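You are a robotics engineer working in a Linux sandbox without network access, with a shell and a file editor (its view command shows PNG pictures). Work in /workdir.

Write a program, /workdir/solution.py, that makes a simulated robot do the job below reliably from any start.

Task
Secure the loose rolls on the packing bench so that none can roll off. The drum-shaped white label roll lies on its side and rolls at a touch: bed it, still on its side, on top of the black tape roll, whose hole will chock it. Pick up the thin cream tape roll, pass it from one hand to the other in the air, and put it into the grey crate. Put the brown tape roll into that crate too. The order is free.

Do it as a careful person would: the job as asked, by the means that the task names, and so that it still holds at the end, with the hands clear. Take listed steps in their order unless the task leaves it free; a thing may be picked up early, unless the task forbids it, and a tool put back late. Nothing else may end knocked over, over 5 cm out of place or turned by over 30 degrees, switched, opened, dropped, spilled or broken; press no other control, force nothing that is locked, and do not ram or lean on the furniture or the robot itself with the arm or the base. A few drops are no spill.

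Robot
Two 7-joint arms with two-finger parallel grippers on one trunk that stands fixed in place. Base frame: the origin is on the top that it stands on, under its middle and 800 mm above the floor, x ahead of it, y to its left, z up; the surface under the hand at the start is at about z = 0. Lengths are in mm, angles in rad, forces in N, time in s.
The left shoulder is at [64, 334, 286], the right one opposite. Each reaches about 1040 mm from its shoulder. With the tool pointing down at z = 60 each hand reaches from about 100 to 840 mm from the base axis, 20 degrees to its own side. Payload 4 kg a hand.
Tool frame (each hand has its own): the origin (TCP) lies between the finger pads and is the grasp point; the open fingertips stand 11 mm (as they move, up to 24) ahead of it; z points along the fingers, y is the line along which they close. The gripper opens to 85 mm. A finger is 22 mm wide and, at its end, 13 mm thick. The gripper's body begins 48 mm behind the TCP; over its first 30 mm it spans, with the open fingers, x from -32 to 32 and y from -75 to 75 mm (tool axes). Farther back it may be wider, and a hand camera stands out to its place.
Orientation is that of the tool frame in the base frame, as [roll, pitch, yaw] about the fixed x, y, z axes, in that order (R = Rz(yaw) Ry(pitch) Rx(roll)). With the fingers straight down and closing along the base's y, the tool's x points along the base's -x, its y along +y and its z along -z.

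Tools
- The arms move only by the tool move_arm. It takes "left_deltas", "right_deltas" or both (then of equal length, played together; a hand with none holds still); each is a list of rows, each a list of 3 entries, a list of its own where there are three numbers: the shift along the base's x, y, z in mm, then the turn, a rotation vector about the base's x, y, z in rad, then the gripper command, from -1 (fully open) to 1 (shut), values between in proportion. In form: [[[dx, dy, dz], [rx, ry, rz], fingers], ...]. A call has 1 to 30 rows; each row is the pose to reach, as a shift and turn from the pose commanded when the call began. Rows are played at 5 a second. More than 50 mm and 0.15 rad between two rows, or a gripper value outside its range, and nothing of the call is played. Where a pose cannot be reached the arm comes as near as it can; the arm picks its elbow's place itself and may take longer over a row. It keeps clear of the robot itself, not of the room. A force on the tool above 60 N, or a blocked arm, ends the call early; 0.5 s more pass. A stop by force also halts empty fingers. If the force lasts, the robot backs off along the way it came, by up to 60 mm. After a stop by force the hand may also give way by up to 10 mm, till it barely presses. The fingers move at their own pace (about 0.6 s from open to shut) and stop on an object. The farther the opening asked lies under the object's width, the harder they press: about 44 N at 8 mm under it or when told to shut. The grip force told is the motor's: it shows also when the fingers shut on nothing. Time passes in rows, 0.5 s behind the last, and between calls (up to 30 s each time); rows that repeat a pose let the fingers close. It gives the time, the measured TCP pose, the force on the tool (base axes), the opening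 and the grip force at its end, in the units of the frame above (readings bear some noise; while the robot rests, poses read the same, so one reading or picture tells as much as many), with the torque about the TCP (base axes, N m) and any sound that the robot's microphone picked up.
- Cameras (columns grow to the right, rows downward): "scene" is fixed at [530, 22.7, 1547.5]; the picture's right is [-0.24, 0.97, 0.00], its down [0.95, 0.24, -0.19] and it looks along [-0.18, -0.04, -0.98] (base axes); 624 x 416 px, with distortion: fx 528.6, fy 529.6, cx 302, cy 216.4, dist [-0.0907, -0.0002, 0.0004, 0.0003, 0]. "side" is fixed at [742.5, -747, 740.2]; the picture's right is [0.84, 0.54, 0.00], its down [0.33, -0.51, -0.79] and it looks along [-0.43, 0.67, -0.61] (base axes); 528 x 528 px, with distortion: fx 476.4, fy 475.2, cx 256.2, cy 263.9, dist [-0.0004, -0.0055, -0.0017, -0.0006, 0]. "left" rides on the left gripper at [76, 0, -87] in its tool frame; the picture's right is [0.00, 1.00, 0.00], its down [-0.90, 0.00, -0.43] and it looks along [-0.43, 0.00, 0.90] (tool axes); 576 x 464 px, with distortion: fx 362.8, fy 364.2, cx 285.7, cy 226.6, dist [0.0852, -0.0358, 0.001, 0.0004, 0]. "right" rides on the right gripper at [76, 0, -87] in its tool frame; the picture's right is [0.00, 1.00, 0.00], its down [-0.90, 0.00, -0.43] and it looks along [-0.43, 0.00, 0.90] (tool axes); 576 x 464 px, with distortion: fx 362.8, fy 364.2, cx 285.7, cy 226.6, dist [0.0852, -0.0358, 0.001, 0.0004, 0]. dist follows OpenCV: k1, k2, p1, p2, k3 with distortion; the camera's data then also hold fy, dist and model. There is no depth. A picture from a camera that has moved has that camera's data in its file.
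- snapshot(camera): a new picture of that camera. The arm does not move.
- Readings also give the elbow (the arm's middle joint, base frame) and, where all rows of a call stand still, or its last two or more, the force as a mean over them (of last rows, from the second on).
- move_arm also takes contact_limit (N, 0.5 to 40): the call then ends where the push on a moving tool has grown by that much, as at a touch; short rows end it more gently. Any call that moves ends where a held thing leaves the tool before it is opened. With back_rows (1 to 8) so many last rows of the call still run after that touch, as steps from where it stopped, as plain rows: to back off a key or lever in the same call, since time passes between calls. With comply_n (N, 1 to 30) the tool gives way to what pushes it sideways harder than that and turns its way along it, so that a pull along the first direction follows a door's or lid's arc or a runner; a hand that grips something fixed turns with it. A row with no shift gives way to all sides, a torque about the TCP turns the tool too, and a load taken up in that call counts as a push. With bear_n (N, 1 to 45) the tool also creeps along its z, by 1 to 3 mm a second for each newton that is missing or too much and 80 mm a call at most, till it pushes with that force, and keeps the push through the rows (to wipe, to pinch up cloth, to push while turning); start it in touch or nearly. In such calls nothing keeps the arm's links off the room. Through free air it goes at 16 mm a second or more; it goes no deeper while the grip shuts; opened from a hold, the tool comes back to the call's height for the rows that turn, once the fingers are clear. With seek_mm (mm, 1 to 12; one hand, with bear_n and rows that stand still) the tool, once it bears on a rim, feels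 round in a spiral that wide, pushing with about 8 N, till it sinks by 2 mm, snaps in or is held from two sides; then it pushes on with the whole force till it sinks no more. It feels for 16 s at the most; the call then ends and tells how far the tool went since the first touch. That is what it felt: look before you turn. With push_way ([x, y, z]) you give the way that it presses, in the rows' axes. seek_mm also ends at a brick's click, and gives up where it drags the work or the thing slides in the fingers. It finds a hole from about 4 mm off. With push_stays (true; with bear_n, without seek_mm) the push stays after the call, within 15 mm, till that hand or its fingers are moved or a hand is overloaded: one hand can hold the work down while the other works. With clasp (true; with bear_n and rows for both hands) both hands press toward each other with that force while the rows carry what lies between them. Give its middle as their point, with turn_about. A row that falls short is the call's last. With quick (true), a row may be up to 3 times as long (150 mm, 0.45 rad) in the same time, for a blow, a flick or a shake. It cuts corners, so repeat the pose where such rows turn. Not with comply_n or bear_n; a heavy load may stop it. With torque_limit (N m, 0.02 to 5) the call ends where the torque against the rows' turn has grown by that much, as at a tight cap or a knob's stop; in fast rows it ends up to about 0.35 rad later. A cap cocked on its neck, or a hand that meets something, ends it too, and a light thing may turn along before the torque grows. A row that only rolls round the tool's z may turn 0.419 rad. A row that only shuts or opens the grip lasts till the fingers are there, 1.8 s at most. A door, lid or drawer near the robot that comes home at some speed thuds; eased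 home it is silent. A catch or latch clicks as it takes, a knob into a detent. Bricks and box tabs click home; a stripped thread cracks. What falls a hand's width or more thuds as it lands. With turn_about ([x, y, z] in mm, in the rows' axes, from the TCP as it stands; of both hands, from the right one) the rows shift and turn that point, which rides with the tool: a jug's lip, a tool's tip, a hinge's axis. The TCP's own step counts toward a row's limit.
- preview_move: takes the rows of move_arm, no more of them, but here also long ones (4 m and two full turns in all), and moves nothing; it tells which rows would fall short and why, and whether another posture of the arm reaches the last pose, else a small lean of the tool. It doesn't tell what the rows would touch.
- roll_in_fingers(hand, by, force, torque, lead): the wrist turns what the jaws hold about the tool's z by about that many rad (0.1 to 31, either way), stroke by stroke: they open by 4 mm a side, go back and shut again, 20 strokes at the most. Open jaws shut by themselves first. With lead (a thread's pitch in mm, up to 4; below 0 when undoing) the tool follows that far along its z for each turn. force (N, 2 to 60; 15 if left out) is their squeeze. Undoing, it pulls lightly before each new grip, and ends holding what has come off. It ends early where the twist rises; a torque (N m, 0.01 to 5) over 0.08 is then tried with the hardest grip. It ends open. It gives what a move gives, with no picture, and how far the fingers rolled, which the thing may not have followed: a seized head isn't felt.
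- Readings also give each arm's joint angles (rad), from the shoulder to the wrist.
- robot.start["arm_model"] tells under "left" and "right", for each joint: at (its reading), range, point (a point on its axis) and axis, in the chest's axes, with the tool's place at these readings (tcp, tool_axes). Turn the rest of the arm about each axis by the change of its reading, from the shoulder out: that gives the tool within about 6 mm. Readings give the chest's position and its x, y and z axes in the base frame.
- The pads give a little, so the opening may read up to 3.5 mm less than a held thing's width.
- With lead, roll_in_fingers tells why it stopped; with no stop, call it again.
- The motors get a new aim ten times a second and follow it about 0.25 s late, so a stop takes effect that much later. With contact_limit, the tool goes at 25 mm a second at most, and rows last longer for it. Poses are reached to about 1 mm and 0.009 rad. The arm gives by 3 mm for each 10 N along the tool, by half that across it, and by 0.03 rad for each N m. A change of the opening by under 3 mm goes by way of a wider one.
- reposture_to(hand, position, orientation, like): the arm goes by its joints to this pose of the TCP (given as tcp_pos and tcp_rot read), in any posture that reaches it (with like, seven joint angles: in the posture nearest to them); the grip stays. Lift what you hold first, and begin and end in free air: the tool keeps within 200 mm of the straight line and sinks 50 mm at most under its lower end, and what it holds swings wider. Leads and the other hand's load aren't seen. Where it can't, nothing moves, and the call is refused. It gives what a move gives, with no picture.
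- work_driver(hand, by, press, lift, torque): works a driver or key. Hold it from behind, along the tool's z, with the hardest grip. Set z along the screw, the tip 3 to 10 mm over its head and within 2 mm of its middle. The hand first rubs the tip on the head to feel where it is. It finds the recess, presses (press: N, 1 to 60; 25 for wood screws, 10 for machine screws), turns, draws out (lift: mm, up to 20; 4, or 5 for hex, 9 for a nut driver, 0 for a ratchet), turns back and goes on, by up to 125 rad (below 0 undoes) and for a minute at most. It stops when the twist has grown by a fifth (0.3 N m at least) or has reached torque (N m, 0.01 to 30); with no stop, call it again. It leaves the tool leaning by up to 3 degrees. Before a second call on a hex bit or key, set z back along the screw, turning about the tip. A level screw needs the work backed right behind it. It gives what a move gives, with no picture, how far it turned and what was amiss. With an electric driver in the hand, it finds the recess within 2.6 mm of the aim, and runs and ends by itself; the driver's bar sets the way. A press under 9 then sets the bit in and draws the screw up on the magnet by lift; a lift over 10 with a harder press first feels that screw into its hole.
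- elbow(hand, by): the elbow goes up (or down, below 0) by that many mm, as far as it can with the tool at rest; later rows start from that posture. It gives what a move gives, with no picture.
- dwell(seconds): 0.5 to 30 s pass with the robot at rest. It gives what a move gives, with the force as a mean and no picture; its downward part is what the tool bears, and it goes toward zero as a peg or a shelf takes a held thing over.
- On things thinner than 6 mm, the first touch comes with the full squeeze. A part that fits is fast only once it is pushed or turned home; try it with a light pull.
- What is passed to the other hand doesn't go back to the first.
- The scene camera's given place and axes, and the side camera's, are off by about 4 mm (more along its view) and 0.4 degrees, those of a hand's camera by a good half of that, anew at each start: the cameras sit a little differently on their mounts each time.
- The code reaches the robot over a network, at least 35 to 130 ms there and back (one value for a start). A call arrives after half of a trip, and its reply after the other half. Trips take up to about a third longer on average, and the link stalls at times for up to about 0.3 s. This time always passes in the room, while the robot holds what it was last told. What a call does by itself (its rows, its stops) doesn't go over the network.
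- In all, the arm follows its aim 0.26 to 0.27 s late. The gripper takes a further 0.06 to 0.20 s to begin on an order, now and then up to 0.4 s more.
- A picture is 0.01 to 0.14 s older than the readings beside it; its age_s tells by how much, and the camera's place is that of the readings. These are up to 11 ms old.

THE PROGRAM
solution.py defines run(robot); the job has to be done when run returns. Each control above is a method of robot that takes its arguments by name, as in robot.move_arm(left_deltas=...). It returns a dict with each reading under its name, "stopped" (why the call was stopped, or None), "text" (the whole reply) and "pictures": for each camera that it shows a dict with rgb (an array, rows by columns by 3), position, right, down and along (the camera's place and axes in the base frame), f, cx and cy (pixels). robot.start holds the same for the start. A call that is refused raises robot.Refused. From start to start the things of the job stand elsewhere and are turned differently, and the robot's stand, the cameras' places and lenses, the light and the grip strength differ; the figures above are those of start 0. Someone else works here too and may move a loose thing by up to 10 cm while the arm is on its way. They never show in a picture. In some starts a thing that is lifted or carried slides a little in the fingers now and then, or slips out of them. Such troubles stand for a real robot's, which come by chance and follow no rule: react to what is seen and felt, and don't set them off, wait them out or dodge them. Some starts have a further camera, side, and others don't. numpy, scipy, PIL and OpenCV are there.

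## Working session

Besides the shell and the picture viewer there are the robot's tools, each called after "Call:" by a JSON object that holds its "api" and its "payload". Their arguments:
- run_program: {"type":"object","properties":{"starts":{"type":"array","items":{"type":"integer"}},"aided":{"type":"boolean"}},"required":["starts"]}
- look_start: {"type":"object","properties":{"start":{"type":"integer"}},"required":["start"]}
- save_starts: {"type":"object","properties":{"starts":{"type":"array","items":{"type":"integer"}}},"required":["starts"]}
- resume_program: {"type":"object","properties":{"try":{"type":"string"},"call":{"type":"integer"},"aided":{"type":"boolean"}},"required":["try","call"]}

Start 0 reads:
clock: 0.0
left_tcp_pos: [375.6, 25.1, 459.9]
left_tcp_rot: [-3.142, 0.0, -3.142]
left_contact_force: [-0.7, 0.0, 0.5]
left_ft_torque: [0.01, 0.0, 0.0]
left_opening: 85.3
left_grasp_force: 0.1
left_joint angles: [0.747, 0.332, -0.033, 0.963, 0.01, 1.847, 2.367]
left_elbow: [163.7, 242.2, 681.3]
right_tcp_pos: [294.3, -353.3, 471.2]
right_tcp_rot: [3.142, 0.0, -3.14]
right_contact_force: [0.1, -0.8, 0.3]
right_ft_torque: [-0.02, -0.03, 0.01]
right_opening: 85.1
right_grasp_force: 0.2
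right_joint angles: [-1.187, -0.237, -0.738, 1.461, -0.164, 1.854, -2.726]
right_elbow: [17.2, -236.2, 693.4]
chest position: [-0.1, 0.0, 285.8]
chest axes: [[1.0, 0.0004, 0.0], [-0.0004, 1.0, 0.0], [0.0, 0.0, 1.0]]
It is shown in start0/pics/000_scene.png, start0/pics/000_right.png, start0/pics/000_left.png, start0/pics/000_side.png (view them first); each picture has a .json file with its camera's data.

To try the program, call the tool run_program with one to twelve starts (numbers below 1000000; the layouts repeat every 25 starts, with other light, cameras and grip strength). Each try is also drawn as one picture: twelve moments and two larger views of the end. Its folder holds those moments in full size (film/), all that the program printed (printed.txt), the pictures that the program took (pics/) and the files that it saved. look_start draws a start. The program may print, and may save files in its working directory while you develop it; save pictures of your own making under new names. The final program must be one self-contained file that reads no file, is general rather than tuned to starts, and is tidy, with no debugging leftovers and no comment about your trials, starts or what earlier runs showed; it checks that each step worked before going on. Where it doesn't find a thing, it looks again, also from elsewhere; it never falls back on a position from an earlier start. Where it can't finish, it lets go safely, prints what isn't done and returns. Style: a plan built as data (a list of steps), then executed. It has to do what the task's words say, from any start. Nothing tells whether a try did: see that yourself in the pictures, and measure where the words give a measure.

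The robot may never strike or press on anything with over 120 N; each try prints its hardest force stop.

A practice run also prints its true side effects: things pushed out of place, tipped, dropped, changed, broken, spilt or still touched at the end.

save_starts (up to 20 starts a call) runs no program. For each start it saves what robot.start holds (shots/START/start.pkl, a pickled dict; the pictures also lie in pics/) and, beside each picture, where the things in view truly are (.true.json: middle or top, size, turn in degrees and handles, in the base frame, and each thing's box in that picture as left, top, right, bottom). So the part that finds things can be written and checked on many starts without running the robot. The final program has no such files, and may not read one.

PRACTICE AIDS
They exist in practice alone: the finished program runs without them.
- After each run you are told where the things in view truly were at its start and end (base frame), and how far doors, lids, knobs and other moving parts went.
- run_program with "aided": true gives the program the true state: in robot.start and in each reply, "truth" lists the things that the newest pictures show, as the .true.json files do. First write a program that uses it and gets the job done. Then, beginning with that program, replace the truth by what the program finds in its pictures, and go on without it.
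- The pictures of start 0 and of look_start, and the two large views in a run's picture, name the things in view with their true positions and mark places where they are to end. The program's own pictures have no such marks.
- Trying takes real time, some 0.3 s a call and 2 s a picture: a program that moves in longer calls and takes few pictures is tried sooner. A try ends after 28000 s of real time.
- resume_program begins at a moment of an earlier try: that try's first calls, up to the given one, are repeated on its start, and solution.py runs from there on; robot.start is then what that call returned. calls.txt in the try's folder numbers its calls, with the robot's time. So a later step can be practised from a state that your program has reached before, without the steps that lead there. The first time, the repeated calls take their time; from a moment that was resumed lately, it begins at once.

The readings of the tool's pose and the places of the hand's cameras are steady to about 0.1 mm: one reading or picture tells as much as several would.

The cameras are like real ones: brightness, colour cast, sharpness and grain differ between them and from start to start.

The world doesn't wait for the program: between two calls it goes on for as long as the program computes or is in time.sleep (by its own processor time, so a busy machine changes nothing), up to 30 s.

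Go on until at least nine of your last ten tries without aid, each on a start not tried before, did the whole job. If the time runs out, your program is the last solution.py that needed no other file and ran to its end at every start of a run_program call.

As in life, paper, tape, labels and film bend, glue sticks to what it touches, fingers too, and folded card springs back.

```bash
cd /workdir; ls -laR . | head -50; cat start0/pics/*.json; nproc; python3 -c "import cv2,scipy,numpy,sys;print(cv2.__version__,scipy.__version__,numpy.__version__,sys.version)"
```

```text
.:
total 16
drwxr-xr-x  4 agent agent 4096 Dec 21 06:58 .
drwxr-xr-x 22 root  root  4096 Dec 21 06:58 ..
drwxr-xr-x  2 agent agent 4096 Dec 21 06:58 pics
drwxr-xr-x  3 agent agent 4096 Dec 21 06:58 start0

./pics:
total 8
drwxr-xr-x 2 agent agent 4096 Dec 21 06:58 .
drwxr-xr-x 4 agent agent 4096 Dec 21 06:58 ..

./start0:
total 12
drwxr-xr-x 3 agent agent 4096 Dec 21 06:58 .
drwxr-xr-x 4 agent agent 4096 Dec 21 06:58 ..
drwxr-xr-x 2 agent agent 4096 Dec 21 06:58 pics

./start0/pics:
total 1320
drwxr-xr-x 2 agent agent   4096 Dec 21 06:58 .
drwxr-xr-x 3 agent agent   4096 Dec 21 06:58 ..
-rw-r--r-- 1 agent agent    268 Jan  1  1970 000_left.json
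-rw-r--r-- 1 agent agent 314495 Jan  1  1970 000_left.png
-rw-r--r-- 1 agent agent    270 Jan  1  1970 000_right.json
-rw-r--r-- 1 agent agent 326974 Jan  1  1970 000_right.png
-rw-r--r-- 1 agent agent    273 Jan  1  1970 000_scene.json
-rw-r--r-- 1 agent agent 322176 Jan  1  1970 000_scene.png
-rw-r--r-- 1 agent agent    276 Jan  1  1970 000_side.json
-rw-r--r-- 1 agent agent 357565 Jan  1  1970 000_side.png
{"position": [300.0, 25.2, 547.4], "right": [-0.0008, 1.0, 0.0013], "down": [0.9025, 0.0002, 0.4309], "along": [0.4309, 0.0015, -0.9025], "f": 362.8, "cx": 285.7, "cy": 226.6, "fy": 364.2, "dist": [0.0852, -0.0358, 0.001, 0.0004, 0], "model": "radial", "age_s": 0.031}{"position": [218.1, -353.0, 557.5], "right": [-0.0012, 1.0, 0.0009], "down": [0.9024, 0.0006, 0.4308], "along": [0.4308, 0.0013, -0.9024], "f": 362.8, "cx": 285.7, "cy": 226.6, "fy": 364.2, "dist": [0.0852, -0.0358, 0.001, 0.0004, 0], "model": "radial", "age_s": 0.023}{"position": [530.0, 22.7, 1547.5], "right": [-0.2397, 0.9708, 0.0], "down": [0.954, 0.2356, -0.1853], "along": [-0.1799, -0.0444, -0.9827], "f": 528.6, "cx": 302.0, "cy": 216.4, "fy": 529.6, "dist": [-0.0907, -0.0002, 0.0004, 0.0003, 0], "model": "radial", "age_s": 0.075}{"position": [742.5, -747.0, 740.2], "right": [0.8407, 0.5416, 0.0], "down": [0.3301, -0.5124, -0.7928], "along": [-0.4293, 0.6665, -0.6095], "f": 476.4, "cx": 256.2, "cy": 263.9, "fy": 475.2, "dist": [-0.0004, -0.0055, -0.0017, -0.0006, 0], "model": "radial", "age_s": 0.085}2
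4.12.0 1.16.1 2.3.5 3.13.15 (main, Aug  5 2026, 12:25:43) [GCC 15.3.0]
```

View /workdir/start0/pics/000_scene.png

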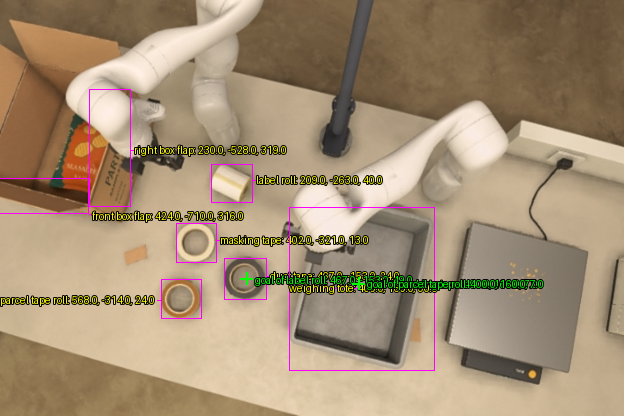

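View /workdir/start0/pics/000_side.png

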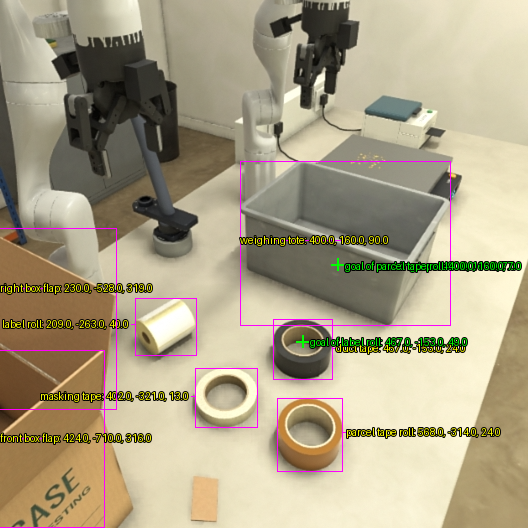

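View /workdir/start0/pics/000_left.png

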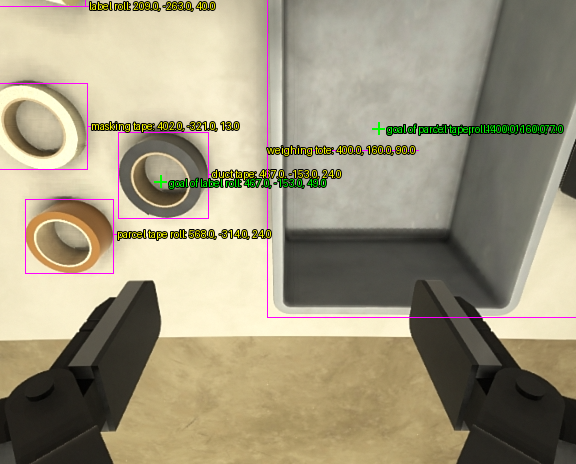

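View /workdir/start0/pics/000_right.png

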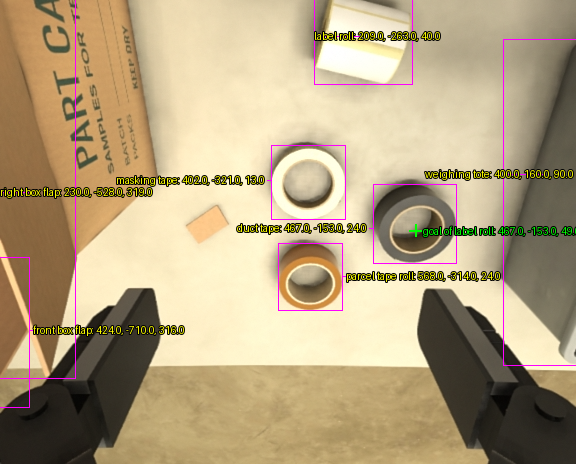

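Call:
{"api": "save_starts", "payload": {"starts": [0,1,2,3,4,5,6,7,8,9,10,11,12,13,14,15,16,17,18,19]}}

```text
shots/0: start.pkl, pics/000_scene.true.json, pics/000_right.true.json, pics/000_left.true.json, pics/000_side.true.json
shots/1: start.pkl, pics/000_scene.true.json, pics/000_right.true.json, pics/000_left.true.json, pics/000_side.true.json
shots/2: start.pkl, pics/000_scene.true.json, pics/000_right.true.json, pics/000_left.true.json, pics/000_side.true.json
shots/3: start.pkl, pics/000_scene.true.json, pics/000_right.true.json, pics/000_left.true.json, pics/000_side.true.json
shots/4: start.pkl, pics/000_scene.true.json, pics/000_right.true.json, pics/000_left.true.json, pics/000_side.true.json
shots/5: start.pkl, pics/000_scene.true.json, pics/000_right.true.json, pics/000_left.true.json, pics/000_side.true.json
shots/6: start.pkl, pics/000_scene.true.json, pics/000_right.true.json, pics/000_left.true.json, pics/000_side.true.json
shots/7: start.pkl, pics/000_scene.true.json, pics/000_right.true.json, pics/000_left.true.json, pics/000_side.true.json
shots/8: start.pkl, pics/000_scene.true.json, pics/000_right.true.json, pics/000_left.true.json, pics/000_side.true.json
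shots/9: start.pkl, pics/000_scene.true.json, pics/000_right.true.json, pics/000_left.true.json, pics/000_side.true.json
shots/10: start.pkl, pics/000_scene.true.json, pics/000_right.true.json, pics/000_left.true.json, pics/000_side.true.json
shots/11: start.pkl, pics/000_scene.true.json, pics/000_right.true.json, pics/000_left.true.json, pics/000_side.true.json
shots/12: start.pkl, pics/000_scene.true.json, pics/000_right.true.json, pics/000_left.true.json, pics/000_side.true.json
shots/13: start.pkl, pics/000_scene.true.json, pics/000_right.true.json, pics/000_left.true.json, pics/000_side.true.json
shots/14: start.pkl, pics/000_scene.true.json, pics/000_right.true.json, pics/000_left.true.json, pics/000_side.true.json
shots/15: start.pkl, pics/000_scene.true.json, pics/000_right.true.json, pics/000_left.true.json, pics/000_side.true.json
shots/16: start.pkl, pics/000_scene.true.json, pics/000_right.true.json, pics/000_left.true.json, pics/000_side.true.json
shots/17: start.pkl, pics/000_scene.true.json, pics/000_right.true.json, pics/000_left.true.json, pics/000_side.true.json
shots/18: start.pkl, pics/000_scene.true.json, pics/000_right.true.json, pics/000_left.true.json, pics/000_side.true.json
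shots/19: start.pkl, pics/000_scene.true.json, pics/000_right.true.json, pics/000_left.true.json, pics/000_side.true.json
```

```bash
cd /workdir; ls -R shots/0 shots/1; cat shots/0/pics/000_scene.true.json; echo; python3 -c "
import pickle
s=pickle.load(open('shots/0/start.pkl','rb'))
for k,v in s.items():
    if k=='pictures':
        for c,p in v.items(): print(c,{a:(b if a!='rgb' else (b.shape,b.dtype)) for a,b in p.items()})
    else: print(k,v)
"
```

```text
shots/0:
pics
start.pkl

shots/0/pics:
000_left.json
000_left.png
000_left.true.json
000_right.json
000_right.png
000_right.true.json
000_scene.json
000_scene.png
000_scene.true.json
000_side.json
000_side.png
000_side.true.json

shots/1:
pics
start.pkl

shots/1/pics:
000_left.json
000_left.png
000_left.true.json
000_right.json
000_right.png
000_right.true.json
000_scene.json
000_scene.png
000_scene.true.json
000_side.json
000_side.png
000_side.true.json
{"time_s": 0.0, "things": [{"name": "label roll", "centre": [209.0, -263.0, 40.0], "size": [94.0, 80.0, 80.0], "yaw": 78.0, "tilt": 3, "foot_top_z": [-2.0, 82.0], "box": [211, 164, 252, 202]}, {"name": "duct tape", "centre": [467.0, -153.0, 24.0], "size": [115.0, 115.0, 48.0], "yaw": 63.0, "tilt": 0, "foot_top_z": [0.0, 48.0], "box": [224, 258, 266, 299]}, {"name": "masking tape", "centre": [402.0, -321.0, 13.0], "size": [112.0, 112.0, 25.0], "yaw": 152.0, "tilt": 0, "foot_top_z": [0.0, 25.0], "box": [176, 223, 216, 262]}, {"name": "weighing tote", "centre": [400.0, 160.0, 90.0], "size": [400.0, 300.0, 180.0], "yaw": -180.0, "tilt": 0, "foot_top_z": [0.0, 180.0], "box": [289, 207, 434, 370]}, {"name": "parcel tape roll", "centre": [568.0, -314.0, 24.0], "size": [106.0, 106.0, 48.0], "yaw": -173.0, "tilt": 0, "foot_top_z": [0.0, 48.0], "box": [161, 279, 201, 318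]}, {"name": "right box flap", "centre": [230.0, -528.0, 319.0], "handles": [[230.0, -505.0, 375.0]], "moves": "turns", "axis": [-1.0, 0.0, 0.0], "pivot": [230.0, -557.0, 249.0], "now": 112.0, "shut_open": [0.0, 110.0], "box": [89, 89, 130, 206]}, {"name": "front box flap", "centre": [424.0, -710.0, 316.0], "handles": [[442.0, -710.0, 373.0]], "moves": "turns", "axis": [0.0, 1.0, 0.0], "pivot": [399.0, -710.0, 246.0], "now": 108.0, "shut_open": [0.0, 110.0], "box": [-30, 178, 88, 213]}]}
stopped None
text clock: 0.0
left_tcp_pos: [375.6, 25.1, 459.9]
left_tcp_rot: [-3.142, 0.0, -3.142]
left_contact_force: [-0.7, 0.0, 0.5]
left_ft_torque: [0.01, 0.0, 0.0]
left_opening: 85.3
left_grasp_force: 0.1
left_joint angles: [0.747, 0.332, -0.033, 0.963, 0.01, 1.847, 2.367]
left_elbow: [163.7, 242.2, 681.3]
right_tcp_pos: [294.3, -353.3, 471.2]
right_tcp_rot: [3.142, 0.0, -3.14]
right_contact_force: [0.1, -0.8, 0.3]
right_ft_torque: [-0.02, -0.03, 0.01]
right_opening: 85.1
right_grasp_force: 0.2
right_joint angles: [-1.187, -0.237, -0.738, 1.461, -0.164, 1.854, -2.726]
right_elbow: [17.2, -236.2, 693.4]
chest position: [-0.1, 0.0, 285.8]
chest axes: [[1.0, 0.0004, 0.0], [-0.0004, 1.0, 0.0], [0.0, 0.0, 1.0]]
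clock 0.0
left_tcp_pos [375.6, 25.1, 459.9]
left_tcp_rot [-3.142, 0.0, -3.142]
left_contact_force [-0.7, 0.0, 0.5]
left_ft_torque [0.01, 0.0, 0.0]
left_opening 85.3
left_grasp_force 0.1
left_joint angles [0.747, 0.332, -0.033, 0.963, 0.01, 1.847, 2.367]
left_elbow [163.7, 242.2, 681.3]
right_tcp_pos [294.3, -353.3, 471.2]
right_tcp_rot [3.142, 0.0, -3.14]
right_contact_force [0.1, -0.8, 0.3]
right_ft_torque [-0.02, -0.03, 0.01]
right_opening 85.1
right_grasp_force 0.2
right_joint angles [-1.187, -0.237, -0.738, 1.461, -0.164, 1.854, -2.726]
right_elbow [17.2, -236.2, 693.4]
chest position [-0.1, 0.0, 285.8]
chest axes [[1.0, 0.0004, 0.0], [-0.0004, 1.0, 0.0], [0.0, 0.0, 1.0]]
scene {'position': array([ 530. ,   22.7, 1547.5]), 'right': array([-0.2397,  0.9708,  0.    ]), 'down': array([ 0.954 ,  0.2356, -0.1853]), 'along': array([-0.1799, -0.0444, -0.9827]), 'f': 528.6, 'cx': 302.0, 'cy': 216.4, 'fy': 529.6, 'dist': array([-0.0907, -0.0002,  0.0004,  0.0003,  0.    ]), 'model': 'radial', 'age_s': 0.075, 'rgb': ((416, 624, 3), dtype('uint8'))}
right {'position': array([ 218.1, -353. ,  557.5]), 'right': array([-1.2e-03,  1.0e+00,  9.0e-04]), 'down': array([9.024e-01, 6.000e-04, 4.308e-01]), 'along': array([ 0.4308,  0.0013, -0.9024]), 'f': 362.8, 'cx': 285.7, 'cy': 226.6, 'fy': 364.2, 'dist': array([ 0.0852, -0.0358,  0.001 ,  0.0004,  0.    ]), 'model': 'radial', 'age_s': 0.023, 'rgb': ((464, 576, 3), dtype('uint8'))}
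left {'position': array([300. ,  25.2, 547.4]), 'right': array([-8.0e-04,  1.0e+00,  1.3e-03]), 'down': array([9.025e-01, 2.000e-04, 4.309e-01]), 'along': array([ 0.4309,  0.0015, -0.9025]), 'f': 362.8, 'cx': 285.7, 'cy': 226.6, 'fy': 364.2, 'dist': array([ 0.0852, -0.0358,  0.001 ,  0.0004,  0.    ]), 'model': 'radial', 'age_s': 0.031, 'rgb': ((464, 576, 3), dtype('uint8'))}
side {'position': array([ 742.5, -747. ,  740.2]), 'right': array([0.8407, 0.5416, 0.    ]), 'down': array([ 0.3301, -0.5124, -0.7928]), 'along': array([-0.4293,  0.6665, -0.6095]), 'f': 476.4, 'cx': 256.2, 'cy': 263.9, 'fy': 475.2, 'dist': array([-0.0004, -0.0055, -0.0017, -0.0006,  0.    ]), 'model': 'radial', 'age_s': 0.085, 'rgb': ((528, 528, 3), dtype('uint8'))}
arm_model {'left': {'at': [0.7463, 0.33074, -0.03299, 0.96395, 0.01117, 1.84673, 2.36684], 'range': [[-3.05433, 3.05433], [-2.19911, 2.19911], [-3.05433, 3.05433], [0.03491, 2.53073], [-3.05433, 3.05433], [-2.04204, 2.04204], [-3.05433, 3.05433]], 'point': [[60.0, 330.0, -128.3], [63.6, 333.9, 0.0], [118.2, 292.2, 199.0], [163.9, 241.3, 398.0], [302.7, 96.5, 454.9], [375.5, 25.1, 483.8], [375.4, 25.0, 316.4]], 'axis': [[0.0, 0.0, -1.0], [0.6789, 0.7342, 0.0], [0.2385, -0.2205, 0.9458], [0.7014, 0.7127, -0.0107], [0.6878, -0.6728, 0.2726], [0.6993, 0.7148, 0.0], [0.0001, -0.0001, -1.0]], 'slides': [False, False, False, False, False, False, False], 'tcp': [375.4, 25.0, 174.3], 'tool_axes': [[-1.0, -0.0004, -0.0001], [-0.0004, 1.0, -0.0001], [0.0001, -0.0001, -1.0]]}, 'right': {'at': [-1.18682, -0.23667, -0.7388, 1.46032, -0.16493, 1.85389, -2.72533], 'range': [[-3.05433, 3.05433], [-2.19911, 2.19911], [-3.05433, 3.05433], [0.03491, 2.53073], [-3.05433, 3.05433], [-2.04204, 2.04204], [-3.05433, 3.05433]], 'point': [[60.0, -330.0, -128.3],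 [55.0, -332.0, 0.0], [30.6, -288.7, 204.6], [15.0, -237.3, 408.1], [200.9, -312.5, 465.3], [294.0, -353.4, 494.9], [294.1, -353.3, 327.4]], 'axis': [[0.0, 0.0, 1.0], [0.9272, 0.3746, 0.0], [0.0878, -0.2173, -0.9721], [0.4402, 0.8839, -0.1578], [-0.8785, 0.3876, -0.2794], [0.4037, 0.9149, -0.0002], [0.0, 0.0003, 1.0]], 'slides': [False, False, False, False, False, False, False], 'tcp': [294.1, -353.3, 185.4], 'tool_axes': [[-1.0, -0.0006, 0.0], [-0.0006, 1.0, -0.0003], [0.0, -0.0003, -1.0]]}}
```

```bash
cd /workdir; cat > summ.py <<'E'
import pickle,json,glob,os
for i in sorted(int(d) for d in os.listdir('shots')):
    s=pickle.load(open(f'shots/{i}/start.pkl','rb'))
    th={}
    for f in glob.glob(f'shots/{i}/pics/*.true.json'):
        for t in json.load(open(f))['things']: th[t['name']]=t
    print(i,'L',s['left_tcp_pos'],'R',s['right_tcp_pos'],'chest',s['chest position'],'scene',s['scene']['position'], 'side' in s and s['side']['position'], list(s.get('pictures',{}).keys()))
    for n in sorted(th):
        t=th[n]; print('    ',n,t['centre'],t.get('size'),t.get('yaw'),t.get('tilt'),t.get('foot_top_z'))
E
python3 summ.py
python3 -c "
from PIL import Image
for k in range(2):
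  W=Image.new('RGB',(624*3,416*4))
  for j in range(10):
    im=Image.open(f'shots/{k*10+j}/pics/000_scene.png'); W.paste(im,((j%3)*624,(j//3)*416))
  W.save(f'pics/m{k}.png')
"
```

```text
Traceback (most recent call last):
  File "/workdir/summ.py", line 7, in <module>
    print(i,'L',s['left_tcp_pos'],'R',s['right_tcp_pos'],'chest',s['chest position'],'scene',s['scene']['position'], 'side' in s and s['side']['position'], list(s.get('pictures',{}).keys()))
                                                                                             ~^^^^^^^^^
KeyError: 'scene'
```

```bash
cd /workdir; sed -i "s/s\['scene'\]\['position'\], 'side' in s and s\['side'\]\['position'\], /s['pictures']['scene']['position'], /" summ.py; python3 summ.py
```

```text
0 L [375.6, 25.1, 459.9] R [294.3, -353.3, 471.2] chest [-0.1, 0.0, 285.8] scene [ 530.    22.7 1547.5] ['scene', 'right', 'left', 'side']
     duct tape [467.0, -153.0, 24.0] [115.0, 115.0, 48.0] 63.0 0 [0.0, 48.0]
     front box flap [424.0, -710.0, 316.0] None None None None
     label roll [209.0, -263.0, 40.0] [94.0, 80.0, 80.0] 78.0 3 [-2.0, 82.0]
     masking tape [402.0, -321.0, 13.0] [112.0, 112.0, 25.0] 152.0 0 [0.0, 25.0]
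     parcel tape roll [568.0, -314.0, 24.0] [106.0, 106.0, 48.0] -173.0 0 [0.0, 48.0]
     right box flap [230.0, -528.0, 319.0] None None None None
     weighing tote [400.0, 160.0, 90.0] [400.0, 300.0, 180.0] -180.0 0 [0.0, 180.0]
1 L [458.1, 39.2, 370.9] R [417.3, -406.9, 430.6] chest [0.1, -0.2, 285.7] scene [ 562.1   19.7 1221. ] ['scene', 'right', 'left', 'side']
     duct tape [514.0, -98.0, 24.0] [115.0, 115.0, 48.0] 111.0 0 [0.0, 48.0]
     front box flap [473.0, -710.0, 316.0] None None None None
     label roll [302.0, -241.0, 40.0] [94.0, 80.0, 80.0] -10.0 3 [-2.0, 82.0]
     masking tape [460.0, -287.0, 13.0] [112.0, 112.0, 25.0] -35.0 0 [0.0, 25.0]
     parcel tape roll [695.0, -302.0, 24.0] [106.0, 106.0, 48.0] 153.0 0 [0.0, 48.0]
     right box flap [280.0, -528.0, 319.0] None None None None
     weighing tote [450.0, 160.0, 90.0] [400.0, 300.0, 180.0] 180.0 0 [0.0, 180.0]
2 L [376.4, 0.2, 454.7] R [271.2, -261.0, 483.5] chest [0.0, -0.1, 285.9] scene [ 644.5 -170.7 1203.1] ['scene', 'right', 'left', 'side']
     duct tape [502.0, -109.0, 24.0] [115.0, 115.0, 48.0] -117.0 0 [0.0, 48.0]
     label roll [329.0, -194.0, 40.0] [94.0, 80.0, 80.0] 148.0 3 [-2.0, 82.0]
     masking tape [471.0, -349.0, 13.0] [112.0, 112.0, 25.0] -97.0 0 [0.0, 25.0]
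     parcel tape roll [661.0, -352.0, 24.0] [106.0, 106.0, 48.0] -108.0 0 [0.0, 48.0]
     right box flap [230.0, -528.0, 319.0] None None None None
     weighing tote [400.0, 160.0, 90.0] [400.0, 300.0, 180.0] 180.0 0 [0.0, 180.0]
3 L [375.5, 22.6, 449.3] R [342.3, -306.9, 428.4] chest [-0.2, -0.1, 285.7] scene [ 545.1  -54.3 1187.5] ['scene', 'right', 'left', 'side']
     duct tape [483.0, -79.0, 24.0] [115.0, 115.0, 48.0] 163.0 0 [0.0, 48.0]
     front box flap [424.0, -710.0, 316.0] None None None None
     label roll [337.0, -71.0, 40.0] [94.0, 80.0, 80.0] -49.0 3 [-2.0, 82.0]
     masking tape [405.0, -312.0, 13.0] [112.0, 112.0, 25.0] 15.0 0 [0.0, 25.0]
     parcel tape roll [636.0, -296.0, 24.0] [106.0, 106.0, 48.0] 82.0 0 [0.0, 48.0]
     right box flap [230.0, -528.0, 319.0] None None None None
     weighing tote [400.0, 160.0, 90.0] [400.0, 300.0, 180.0] -180.0 0 [0.0, 180.0]
4 L [454.2, 70.7, 371.0] R [309.2, -214.3, 459.0] chest [-0.2, -0.1, 285.8] scene [ 784.8   95.5 1504.1] ['scene', 'right', 'left', 'side']
     duct tape [451.0, -101.0, 24.0] [115.0, 115.0, 48.0] -178.0 0 [0.0, 48.0]
     label roll [263.0, -134.0, 40.0] [94.0, 80.0, 80.0] -43.0 3 [-2.0, 82.0]
     masking tape [387.0, -293.0, 13.0] [112.0, 112.0, 25.0] -45.0 0 [0.0, 25.0]
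     parcel tape roll [668.0, -281.0, 24.0] [106.0, 106.0, 48.0] -83.0 0 [0.0, 48.0]
     right box flap [230.0, -528.0, 319.0] None None None None
     weighing tote [400.0, 160.0, 90.0] [400.0, 300.0, 180.0] 180.0 0 [0.0, 180.0]
5 L [459.8, -8.0, 371.1] R [287.8, -242.4, 437.2] chest [-0.1, -0.1, 285.8] scene [ 368.3 -216.  1213.3] ['scene', 'right', 'left', 'side']
     duct tape [444.0, -98.0, 24.0] [115.0, 115.0, 48.0] 117.0 0 [0.0, 48.0]
     label roll [184.0, -114.0, 40.0] [94.0, 80.0, 80.0] -147.0 3 [-2.0, 82.0]
     masking tape [323.0, -334.0, 13.0] [112.0, 112.0, 25.0] 58.0 0 [0.0, 25.0]
     parcel tape roll [559.0, -305.0, 24.0] [106.0, 106.0, 48.0] 145.0 0 [0.0, 48.0]
     right box flap [230.0, -528.0, 319.0] None None None None
     weighing tote [400.0, 160.0, 90.0] [400.0, 300.0, 180.0] 180.0 0 [0.0, 180.0]
6 L [459.9, 3.8, 401.5] R [238.1, -291.1, 498.8] chest [-0.1, 0.0, 285.8] scene [ 346.9 -236.4 1223.3] ['scene', 'right', 'left', 'side']
     duct tape [462.0, -167.0, 24.0] [115.0, 115.0, 48.0] 148.0 0 [0.0, 48.0]
     label roll [189.0, -130.0, 40.0] [94.0, 80.0, 80.0] -100.0 3 [-2.0, 82.0]
     masking tape [377.0, -340.0, 13.0] [112.0, 112.0, 25.0] 18.0 0 [0.0, 25.0]
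     parcel tape roll [536.0, -363.0, 24.0] [106.0, 106.0, 48.0] 136.0 0 [0.0, 48.0]
     right box flap [230.0, -528.0, 319.0] None None None None
     weighing tote [373.0, 113.0, 90.0] [400.0, 300.0, 180.0] -178.0 0 [0.0, 180.0]
7 L [456.6, 54.3, 370.7] R [293.5, -235.6, 471.6] chest [-0.0, -0.1, 285.7] scene [  62.6    7.9 1149.8] ['scene', 'right', 'left', 'side']
     duct tape [473.0, -82.0, 24.0] [115.0, 115.0, 48.0] 75.0 0 [0.0, 48.0]
     label roll [239.0, -206.0, 40.0] [94.0, 80.0, 80.0] 175.0 3 [-2.0, 82.0]
     masking tape [339.0, -364.0, 13.0] [112.0, 112.0, 25.0] -116.0 0 [0.0, 25.0]
     parcel tape roll [583.0, -302.0, 24.0] [106.0, 106.0, 48.0] -90.0 0 [0.0, 48.0]
     right box flap [230.0, -528.0, 319.0] None None None None
     weighing tote [400.0, 160.0, 90.0] [400.0, 300.0, 180.0] 180.0 0 [0.0, 180.0]
8 L [375.8, -15.4, 463.3] R [395.6, -484.0, 417.0] chest [0.0, 0.1, 285.8] scene [ 765.6 -313.2 1440.7] ['scene', 'right', 'left', 'side']
     back box flap [37.0, -710.0, 316.0] None None None None
     cardboard offcut [480.0, -487.0, 2.0] [75.0, 44.0, 3.0] 130.0 0 [0.0, 3.0]
     duct tape [486.0, -119.0, 24.0] [115.0, 115.0, 48.0] 122.0 0 [0.0, 48.0]
     front box flap [423.0, -710.0, 316.0] None None None None
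     label roll [218.0, -160.0, 40.0] [94.0, 80.0, 80.0] -118.0 3 [-2.0, 82.0]
     masking tape [320.0, -411.0, 13.0] [112.0, 112.0, 25.0] 58.0 0 [0.0, 25.0]
     open sample box [230.0, -710.0, 123.0] [305.0, 338.0, 246.0] 90.0 0 [0.0, 246.0]
     parcel tape roll [520.0, -345.0, 24.0] [106.0, 106.0, 48.0] -154.0 0 [0.0, 48.0]
     right box flap [230.0, -528.0, 319.0] None None None None
     weighing tote [400.0, 160.0, 90.0] [400.0, 300.0, 180.0] 180.0 0 [0.0, 180.0]
9 L [370.3, 66.6, 446.5] R [318.3, -200.6, 409.0] chest [-0.0, 0.0, 286.0] scene [ 592.2 -114.4 1198.2] ['scene', 'right', 'left', 'side']
     duct tape [550.0, -150.0, 24.0] [115.0, 115.0, 48.0] 90.0 0 [0.0, 48.0]
     label roll [321.0, -129.0, 40.0] [94.0, 80.0, 80.0] -171.0 3 [-2.0, 82.0]
     masking tape [473.0, -280.0, 13.0] [112.0, 112.0, 25.0] -177.0 0 [0.0, 25.0]
     parcel tape roll [756.0, -223.0, 24.0] [106.0, 106.0, 48.0] -9.0 0 [0.0, 48.0]
     right box flap [280.0, -528.0, 319.0] None None None None
     weighing tote [589.0, 125.0, 90.0] [400.0, 300.0, 180.0] -10.0 0 [0.0, 180.0]
10 L [458.9, 27.9, 370.9] R [423.7, -420.7, 424.0] chest [0.1, -0.1, 285.8] scene [  74.6  -13.4 1149.2] ['scene', 'right', 'left', 'side']
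     cardboard offcut [480.0, -487.0, 2.0] [75.0, 44.0, 3.0] 130.0 0 [0.0, 3.0]
     duct tape [484.0, -129.0, 24.0] [115.0, 115.0, 48.0] 97.0 0 [0.0, 48.0]
     front box flap [424.0, -710.0, 316.0] None None None None
     label roll [211.0, -179.0, 40.0] [94.0, 80.0, 80.0] 105.0 3 [-2.0, 82.0]
     masking tape [343.0, -260.0, 13.0] [112.0, 112.0, 25.0] 9.0 0 [0.0, 25.0]
     parcel tape roll [643.0, -229.0, 24.0] [106.0, 106.0, 48.0] 166.0 0 [0.0, 48.0]
     right box flap [230.0, -528.0, 319.0] None None None None
     weighing tote [435.0, 115.0, 90.0] [400.0, 300.0, 180.0] -5.0 0 [0.0, 180.0]
11 L [459.6, -9.4, 371.0] R [284.8, -245.7, 488.2] chest [-0.1, 0.0, 285.8] scene [ 767.6   84.8 1476. ] ['scene', 'right', 'left', 'side']
     duct tape [489.0, -126.0, 24.0] [115.0, 115.0, 48.0] -180.0 0 [0.0, 48.0]
     label roll [242.0, -235.0, 40.0] [94.0, 80.0, 80.0] -42.0 3 [-2.0, 82.0]
     masking tape [410.0, -301.0, 13.0] [112.0, 112.0, 25.0] 25.0 0 [0.0, 25.0]
     parcel tape roll [559.0, -361.0, 24.0] [106.0, 106.0, 48.0] -95.0 0 [0.0, 48.0]
     right box flap [230.0, -528.0, 319.0] None None None None
     weighing tote [493.0, 143.0, 90.0] [400.0, 300.0, 180.0] 0.0 0 [0.0, 180.0]
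12 L [457.4, 46.6, 371.1] R [372.6, -269.9, 396.3] chest [-0.1, 0.0, 285.6] scene [ 116.   323.6 1493.1] ['scene', 'right', 'left', 'side']
     duct tape [533.0, -165.0, 24.0] [115.0, 115.0, 48.0] -170.0 0 [0.0, 48.0]
     label roll [306.0, -75.0, 40.0] [94.0, 80.0, 80.0] -158.0 3 [-2.0, 82.0]
     masking tape [342.0, -262.0, 13.0] [112.0, 112.0, 25.0] 111.0 0 [0.0, 25.0]
     parcel tape roll [569.0, -356.0, 24.0] [106.0, 106.0, 48.0] -160.0 0 [0.0, 48.0]
     right box flap [230.0, -528.0, 319.0] None None None None
     weighing tote [400.0, 160.0, 90.0] [400.0, 300.0, 180.0] -180.0 0 [0.0, 180.0]
13 L [455.9, -58.6, 401.9] R [318.6, -440.1, 478.0] chest [-0.0, -0.0, 285.8] scene [ 772.4 -284.8 1500.8] ['scene', 'right', 'left', 'side']
     back box flap [37.0, -710.0, 316.0] None None None None
     duct tape [378.0, -177.0, 24.0] [115.0, 115.0, 48.0] 102.0 0 [0.0, 48.0]
     front box flap [423.0, -710.0, 316.0] None None None None
     label roll [194.0, -189.0, 40.0] [94.0, 80.0, 80.0] 98.0 3 [-2.0, 82.0]
     masking tape [341.0, -423.0, 13.0] [112.0, 112.0, 25.0] -143.0 0 [0.0, 25.0]
     parcel tape roll [601.0, -355.0, 24.0] [106.0, 106.0, 48.0] -136.0 0 [0.0, 48.0]
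     right box flap [230.0, -528.0, 319.0] None None None None
     weighing tote [408.0, 131.0, 90.0] [400.0, 300.0, 180.0] -168.0 0 [0.0, 180.0]
14 L [376.0, -10.3, 459.9] R [287.9, -242.2, 450.9] chest [-0.1, 0.1, 285.9] scene [ 648.6 -295.7 1519.1] ['scene', 'right', 'left', 'side']
     duct tape [515.0, -101.0, 24.0] [115.0, 115.0, 48.0] 84.0 0 [0.0, 48.0]
     label roll [258.0, -145.0, 40.0] [94.0, 80.0, 80.0] -50.0 3 [-2.0, 82.0]
     masking tape [347.0, -397.0, 13.0] [112.0, 112.0, 25.0] -76.0 0 [0.0, 25.0]
     parcel tape roll [640.0, -330.0, 24.0] [106.0, 106.0, 48.0] -166.0 0 [0.0, 48.0]
     right box flap [230.0, -528.0, 319.0] None None None None
     weighing tote [365.0, 136.0, 90.0] [400.0, 300.0, 180.0] -3.0 0 [0.0, 180.0]
15 L [454.2, 72.3, 422.1] R [296.9, -231.2, 483.8] chest [0.1, 0.0, 285.8] scene [ 617.2  118.2 1154.6] ['scene', 'right', 'left', 'side']
     duct tape [519.0, -130.0, 24.0] [115.0, 115.0, 48.0] -47.0 0 [0.0, 48.0]
     label roll [378.0, -193.0, 40.0] [94.0, 80.0, 80.0] -80.0 3 [-2.0, 82.0]
     masking tape [397.0, -342.0, 13.0] [112.0, 112.0, 25.0] -93.0 0 [0.0, 25.0]
     parcel tape roll [659.0, -293.0, 24.0] [106.0, 106.0, 48.0] -7.0 0 [0.0, 48.0]
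     right box flap [230.0, -528.0, 319.0] None None None None
     weighing tote [386.0, 148.0, 90.0] [400.0, 300.0, 180.0] -7.0 0 [0.0, 180.0]
16 L [458.6, -29.5, 371.3] R [288.2, -242.0, 496.2] chest [-0.1, 0.1, 285.6] scene [ 400.6   -7.  1529.2] ['scene', 'right', 'left', 'side']
     duct tape [522.0, -118.0, 24.0] [115.0, 115.0, 48.0] 0.0 0 [0.0, 48.0]
     label roll [216.0, -169.0, 40.0] [94.0, 80.0, 80.0] 127.0 3 [-2.0, 82.0]
     masking tape [338.0, -385.0, 13.0] [112.0, 112.0, 25.0] -21.0 0 [0.0, 25.0]
     parcel tape roll [563.0, -294.0, 24.0] [106.0, 106.0, 48.0] 163.0 0 [0.0, 48.0]
     right box flap [230.0, -528.0, 319.0] None None None None
     weighing tote [418.0, 126.0, 90.0] [400.0, 300.0, 180.0] -3.0 0 [0.0, 180.0]
17 L [459.7, 9.7, 409.1] R [302.3, -346.5, 466.5] chest [0.1, -0.2, 285.8] scene [ 377.5 -150.1 1219.5] ['scene', 'right', 'left', 'side']
     duct tape [451.0, -145.0, 24.0] [115.0, 115.0, 48.0] -125.0 0 [0.0, 48.0]
     front box flap [424.0, -710.0, 316.0] None None None None
     label roll [298.0, -180.0, 40.0] [94.0, 80.0, 80.0] -22.0 3 [-2.0, 82.0]
     masking tape [321.0, -334.0, 13.0] [112.0, 112.0, 25.0] -45.0 0 [0.0, 25.0]
     parcel tape roll [623.0, -337.0, 24.0] [106.0, 106.0, 48.0] -167.0 0 [0.0, 48.0]
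     right box flap [230.0, -528.0, 319.0] None None None None
     weighing tote [400.0, 160.0, 90.0] [400.0, 300.0, 180.0] -180.0 0 [0.0, 180.0]
18 L [456.3, 56.6, 371.1] R [344.4, -304.9, 409.1] chest [0.0, 0.0, 285.8] scene [ 114.4   39.6 1200. ] ['scene', 'right', 'left', 'side']
     duct tape [526.0, -114.0, 24.0] [115.0, 115.0, 48.0] -75.0 0 [0.0, 48.0]
     front box flap [424.0, -710.0, 316.0] None None None None
     label roll [289.0, -140.0, 40.0] [94.0, 80.0, 80.0] 115.0 3 [-2.0, 82.0]
     masking tape [368.0, -287.0, 13.0] [112.0, 112.0, 25.0] -98.0 0 [0.0, 25.0]
     parcel tape roll [669.0, -339.0, 24.0] [106.0, 106.0, 48.0] -73.0 0 [0.0, 48.0]
     right box flap [230.0, -528.0, 319.0] None None None None
     weighing tote [408.0, 141.0, 90.0] [400.0, 300.0, 180.0] 3.0 0 [0.0, 180.0]
19 L [376.2, -0.0, 450.1] R [449.6, -408.9, 394.1] chest [0.1, -0.2, 285.8] scene [ 630.4 -231.8 1502.3] ['scene', 'right', 'left', 'side']
     cardboard offcut [480.0, -487.0, 2.0] [75.0, 44.0, 3.0] 130.0 0 [0.0, 3.0]
     duct tape [478.0, -156.0, 24.0] [115.0, 115.0, 48.0] 167.0 0 [0.0, 48.0]
     front box flap [424.0, -710.0, 316.0] None None None None
     label roll [300.0, -168.0, 40.0] [94.0, 80.0, 80.0] -140.0 3 [-2.0, 82.0]
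     masking tape [460.0, -328.0, 13.0] [112.0, 112.0, 25.0] 59.0 0 [0.0, 25.0]
     parcel tape roll [651.0, -257.0, 24.0] [106.0, 106.0, 48.0] 119.0 0 [0.0, 48.0]
     right box flap [230.0, -528.0, 319.0] None None None None
     weighing tote [526.0, 134.0, 90.0] [400.0, 300.0, 180.0] 6.0 0 [0.0, 180.0]
```

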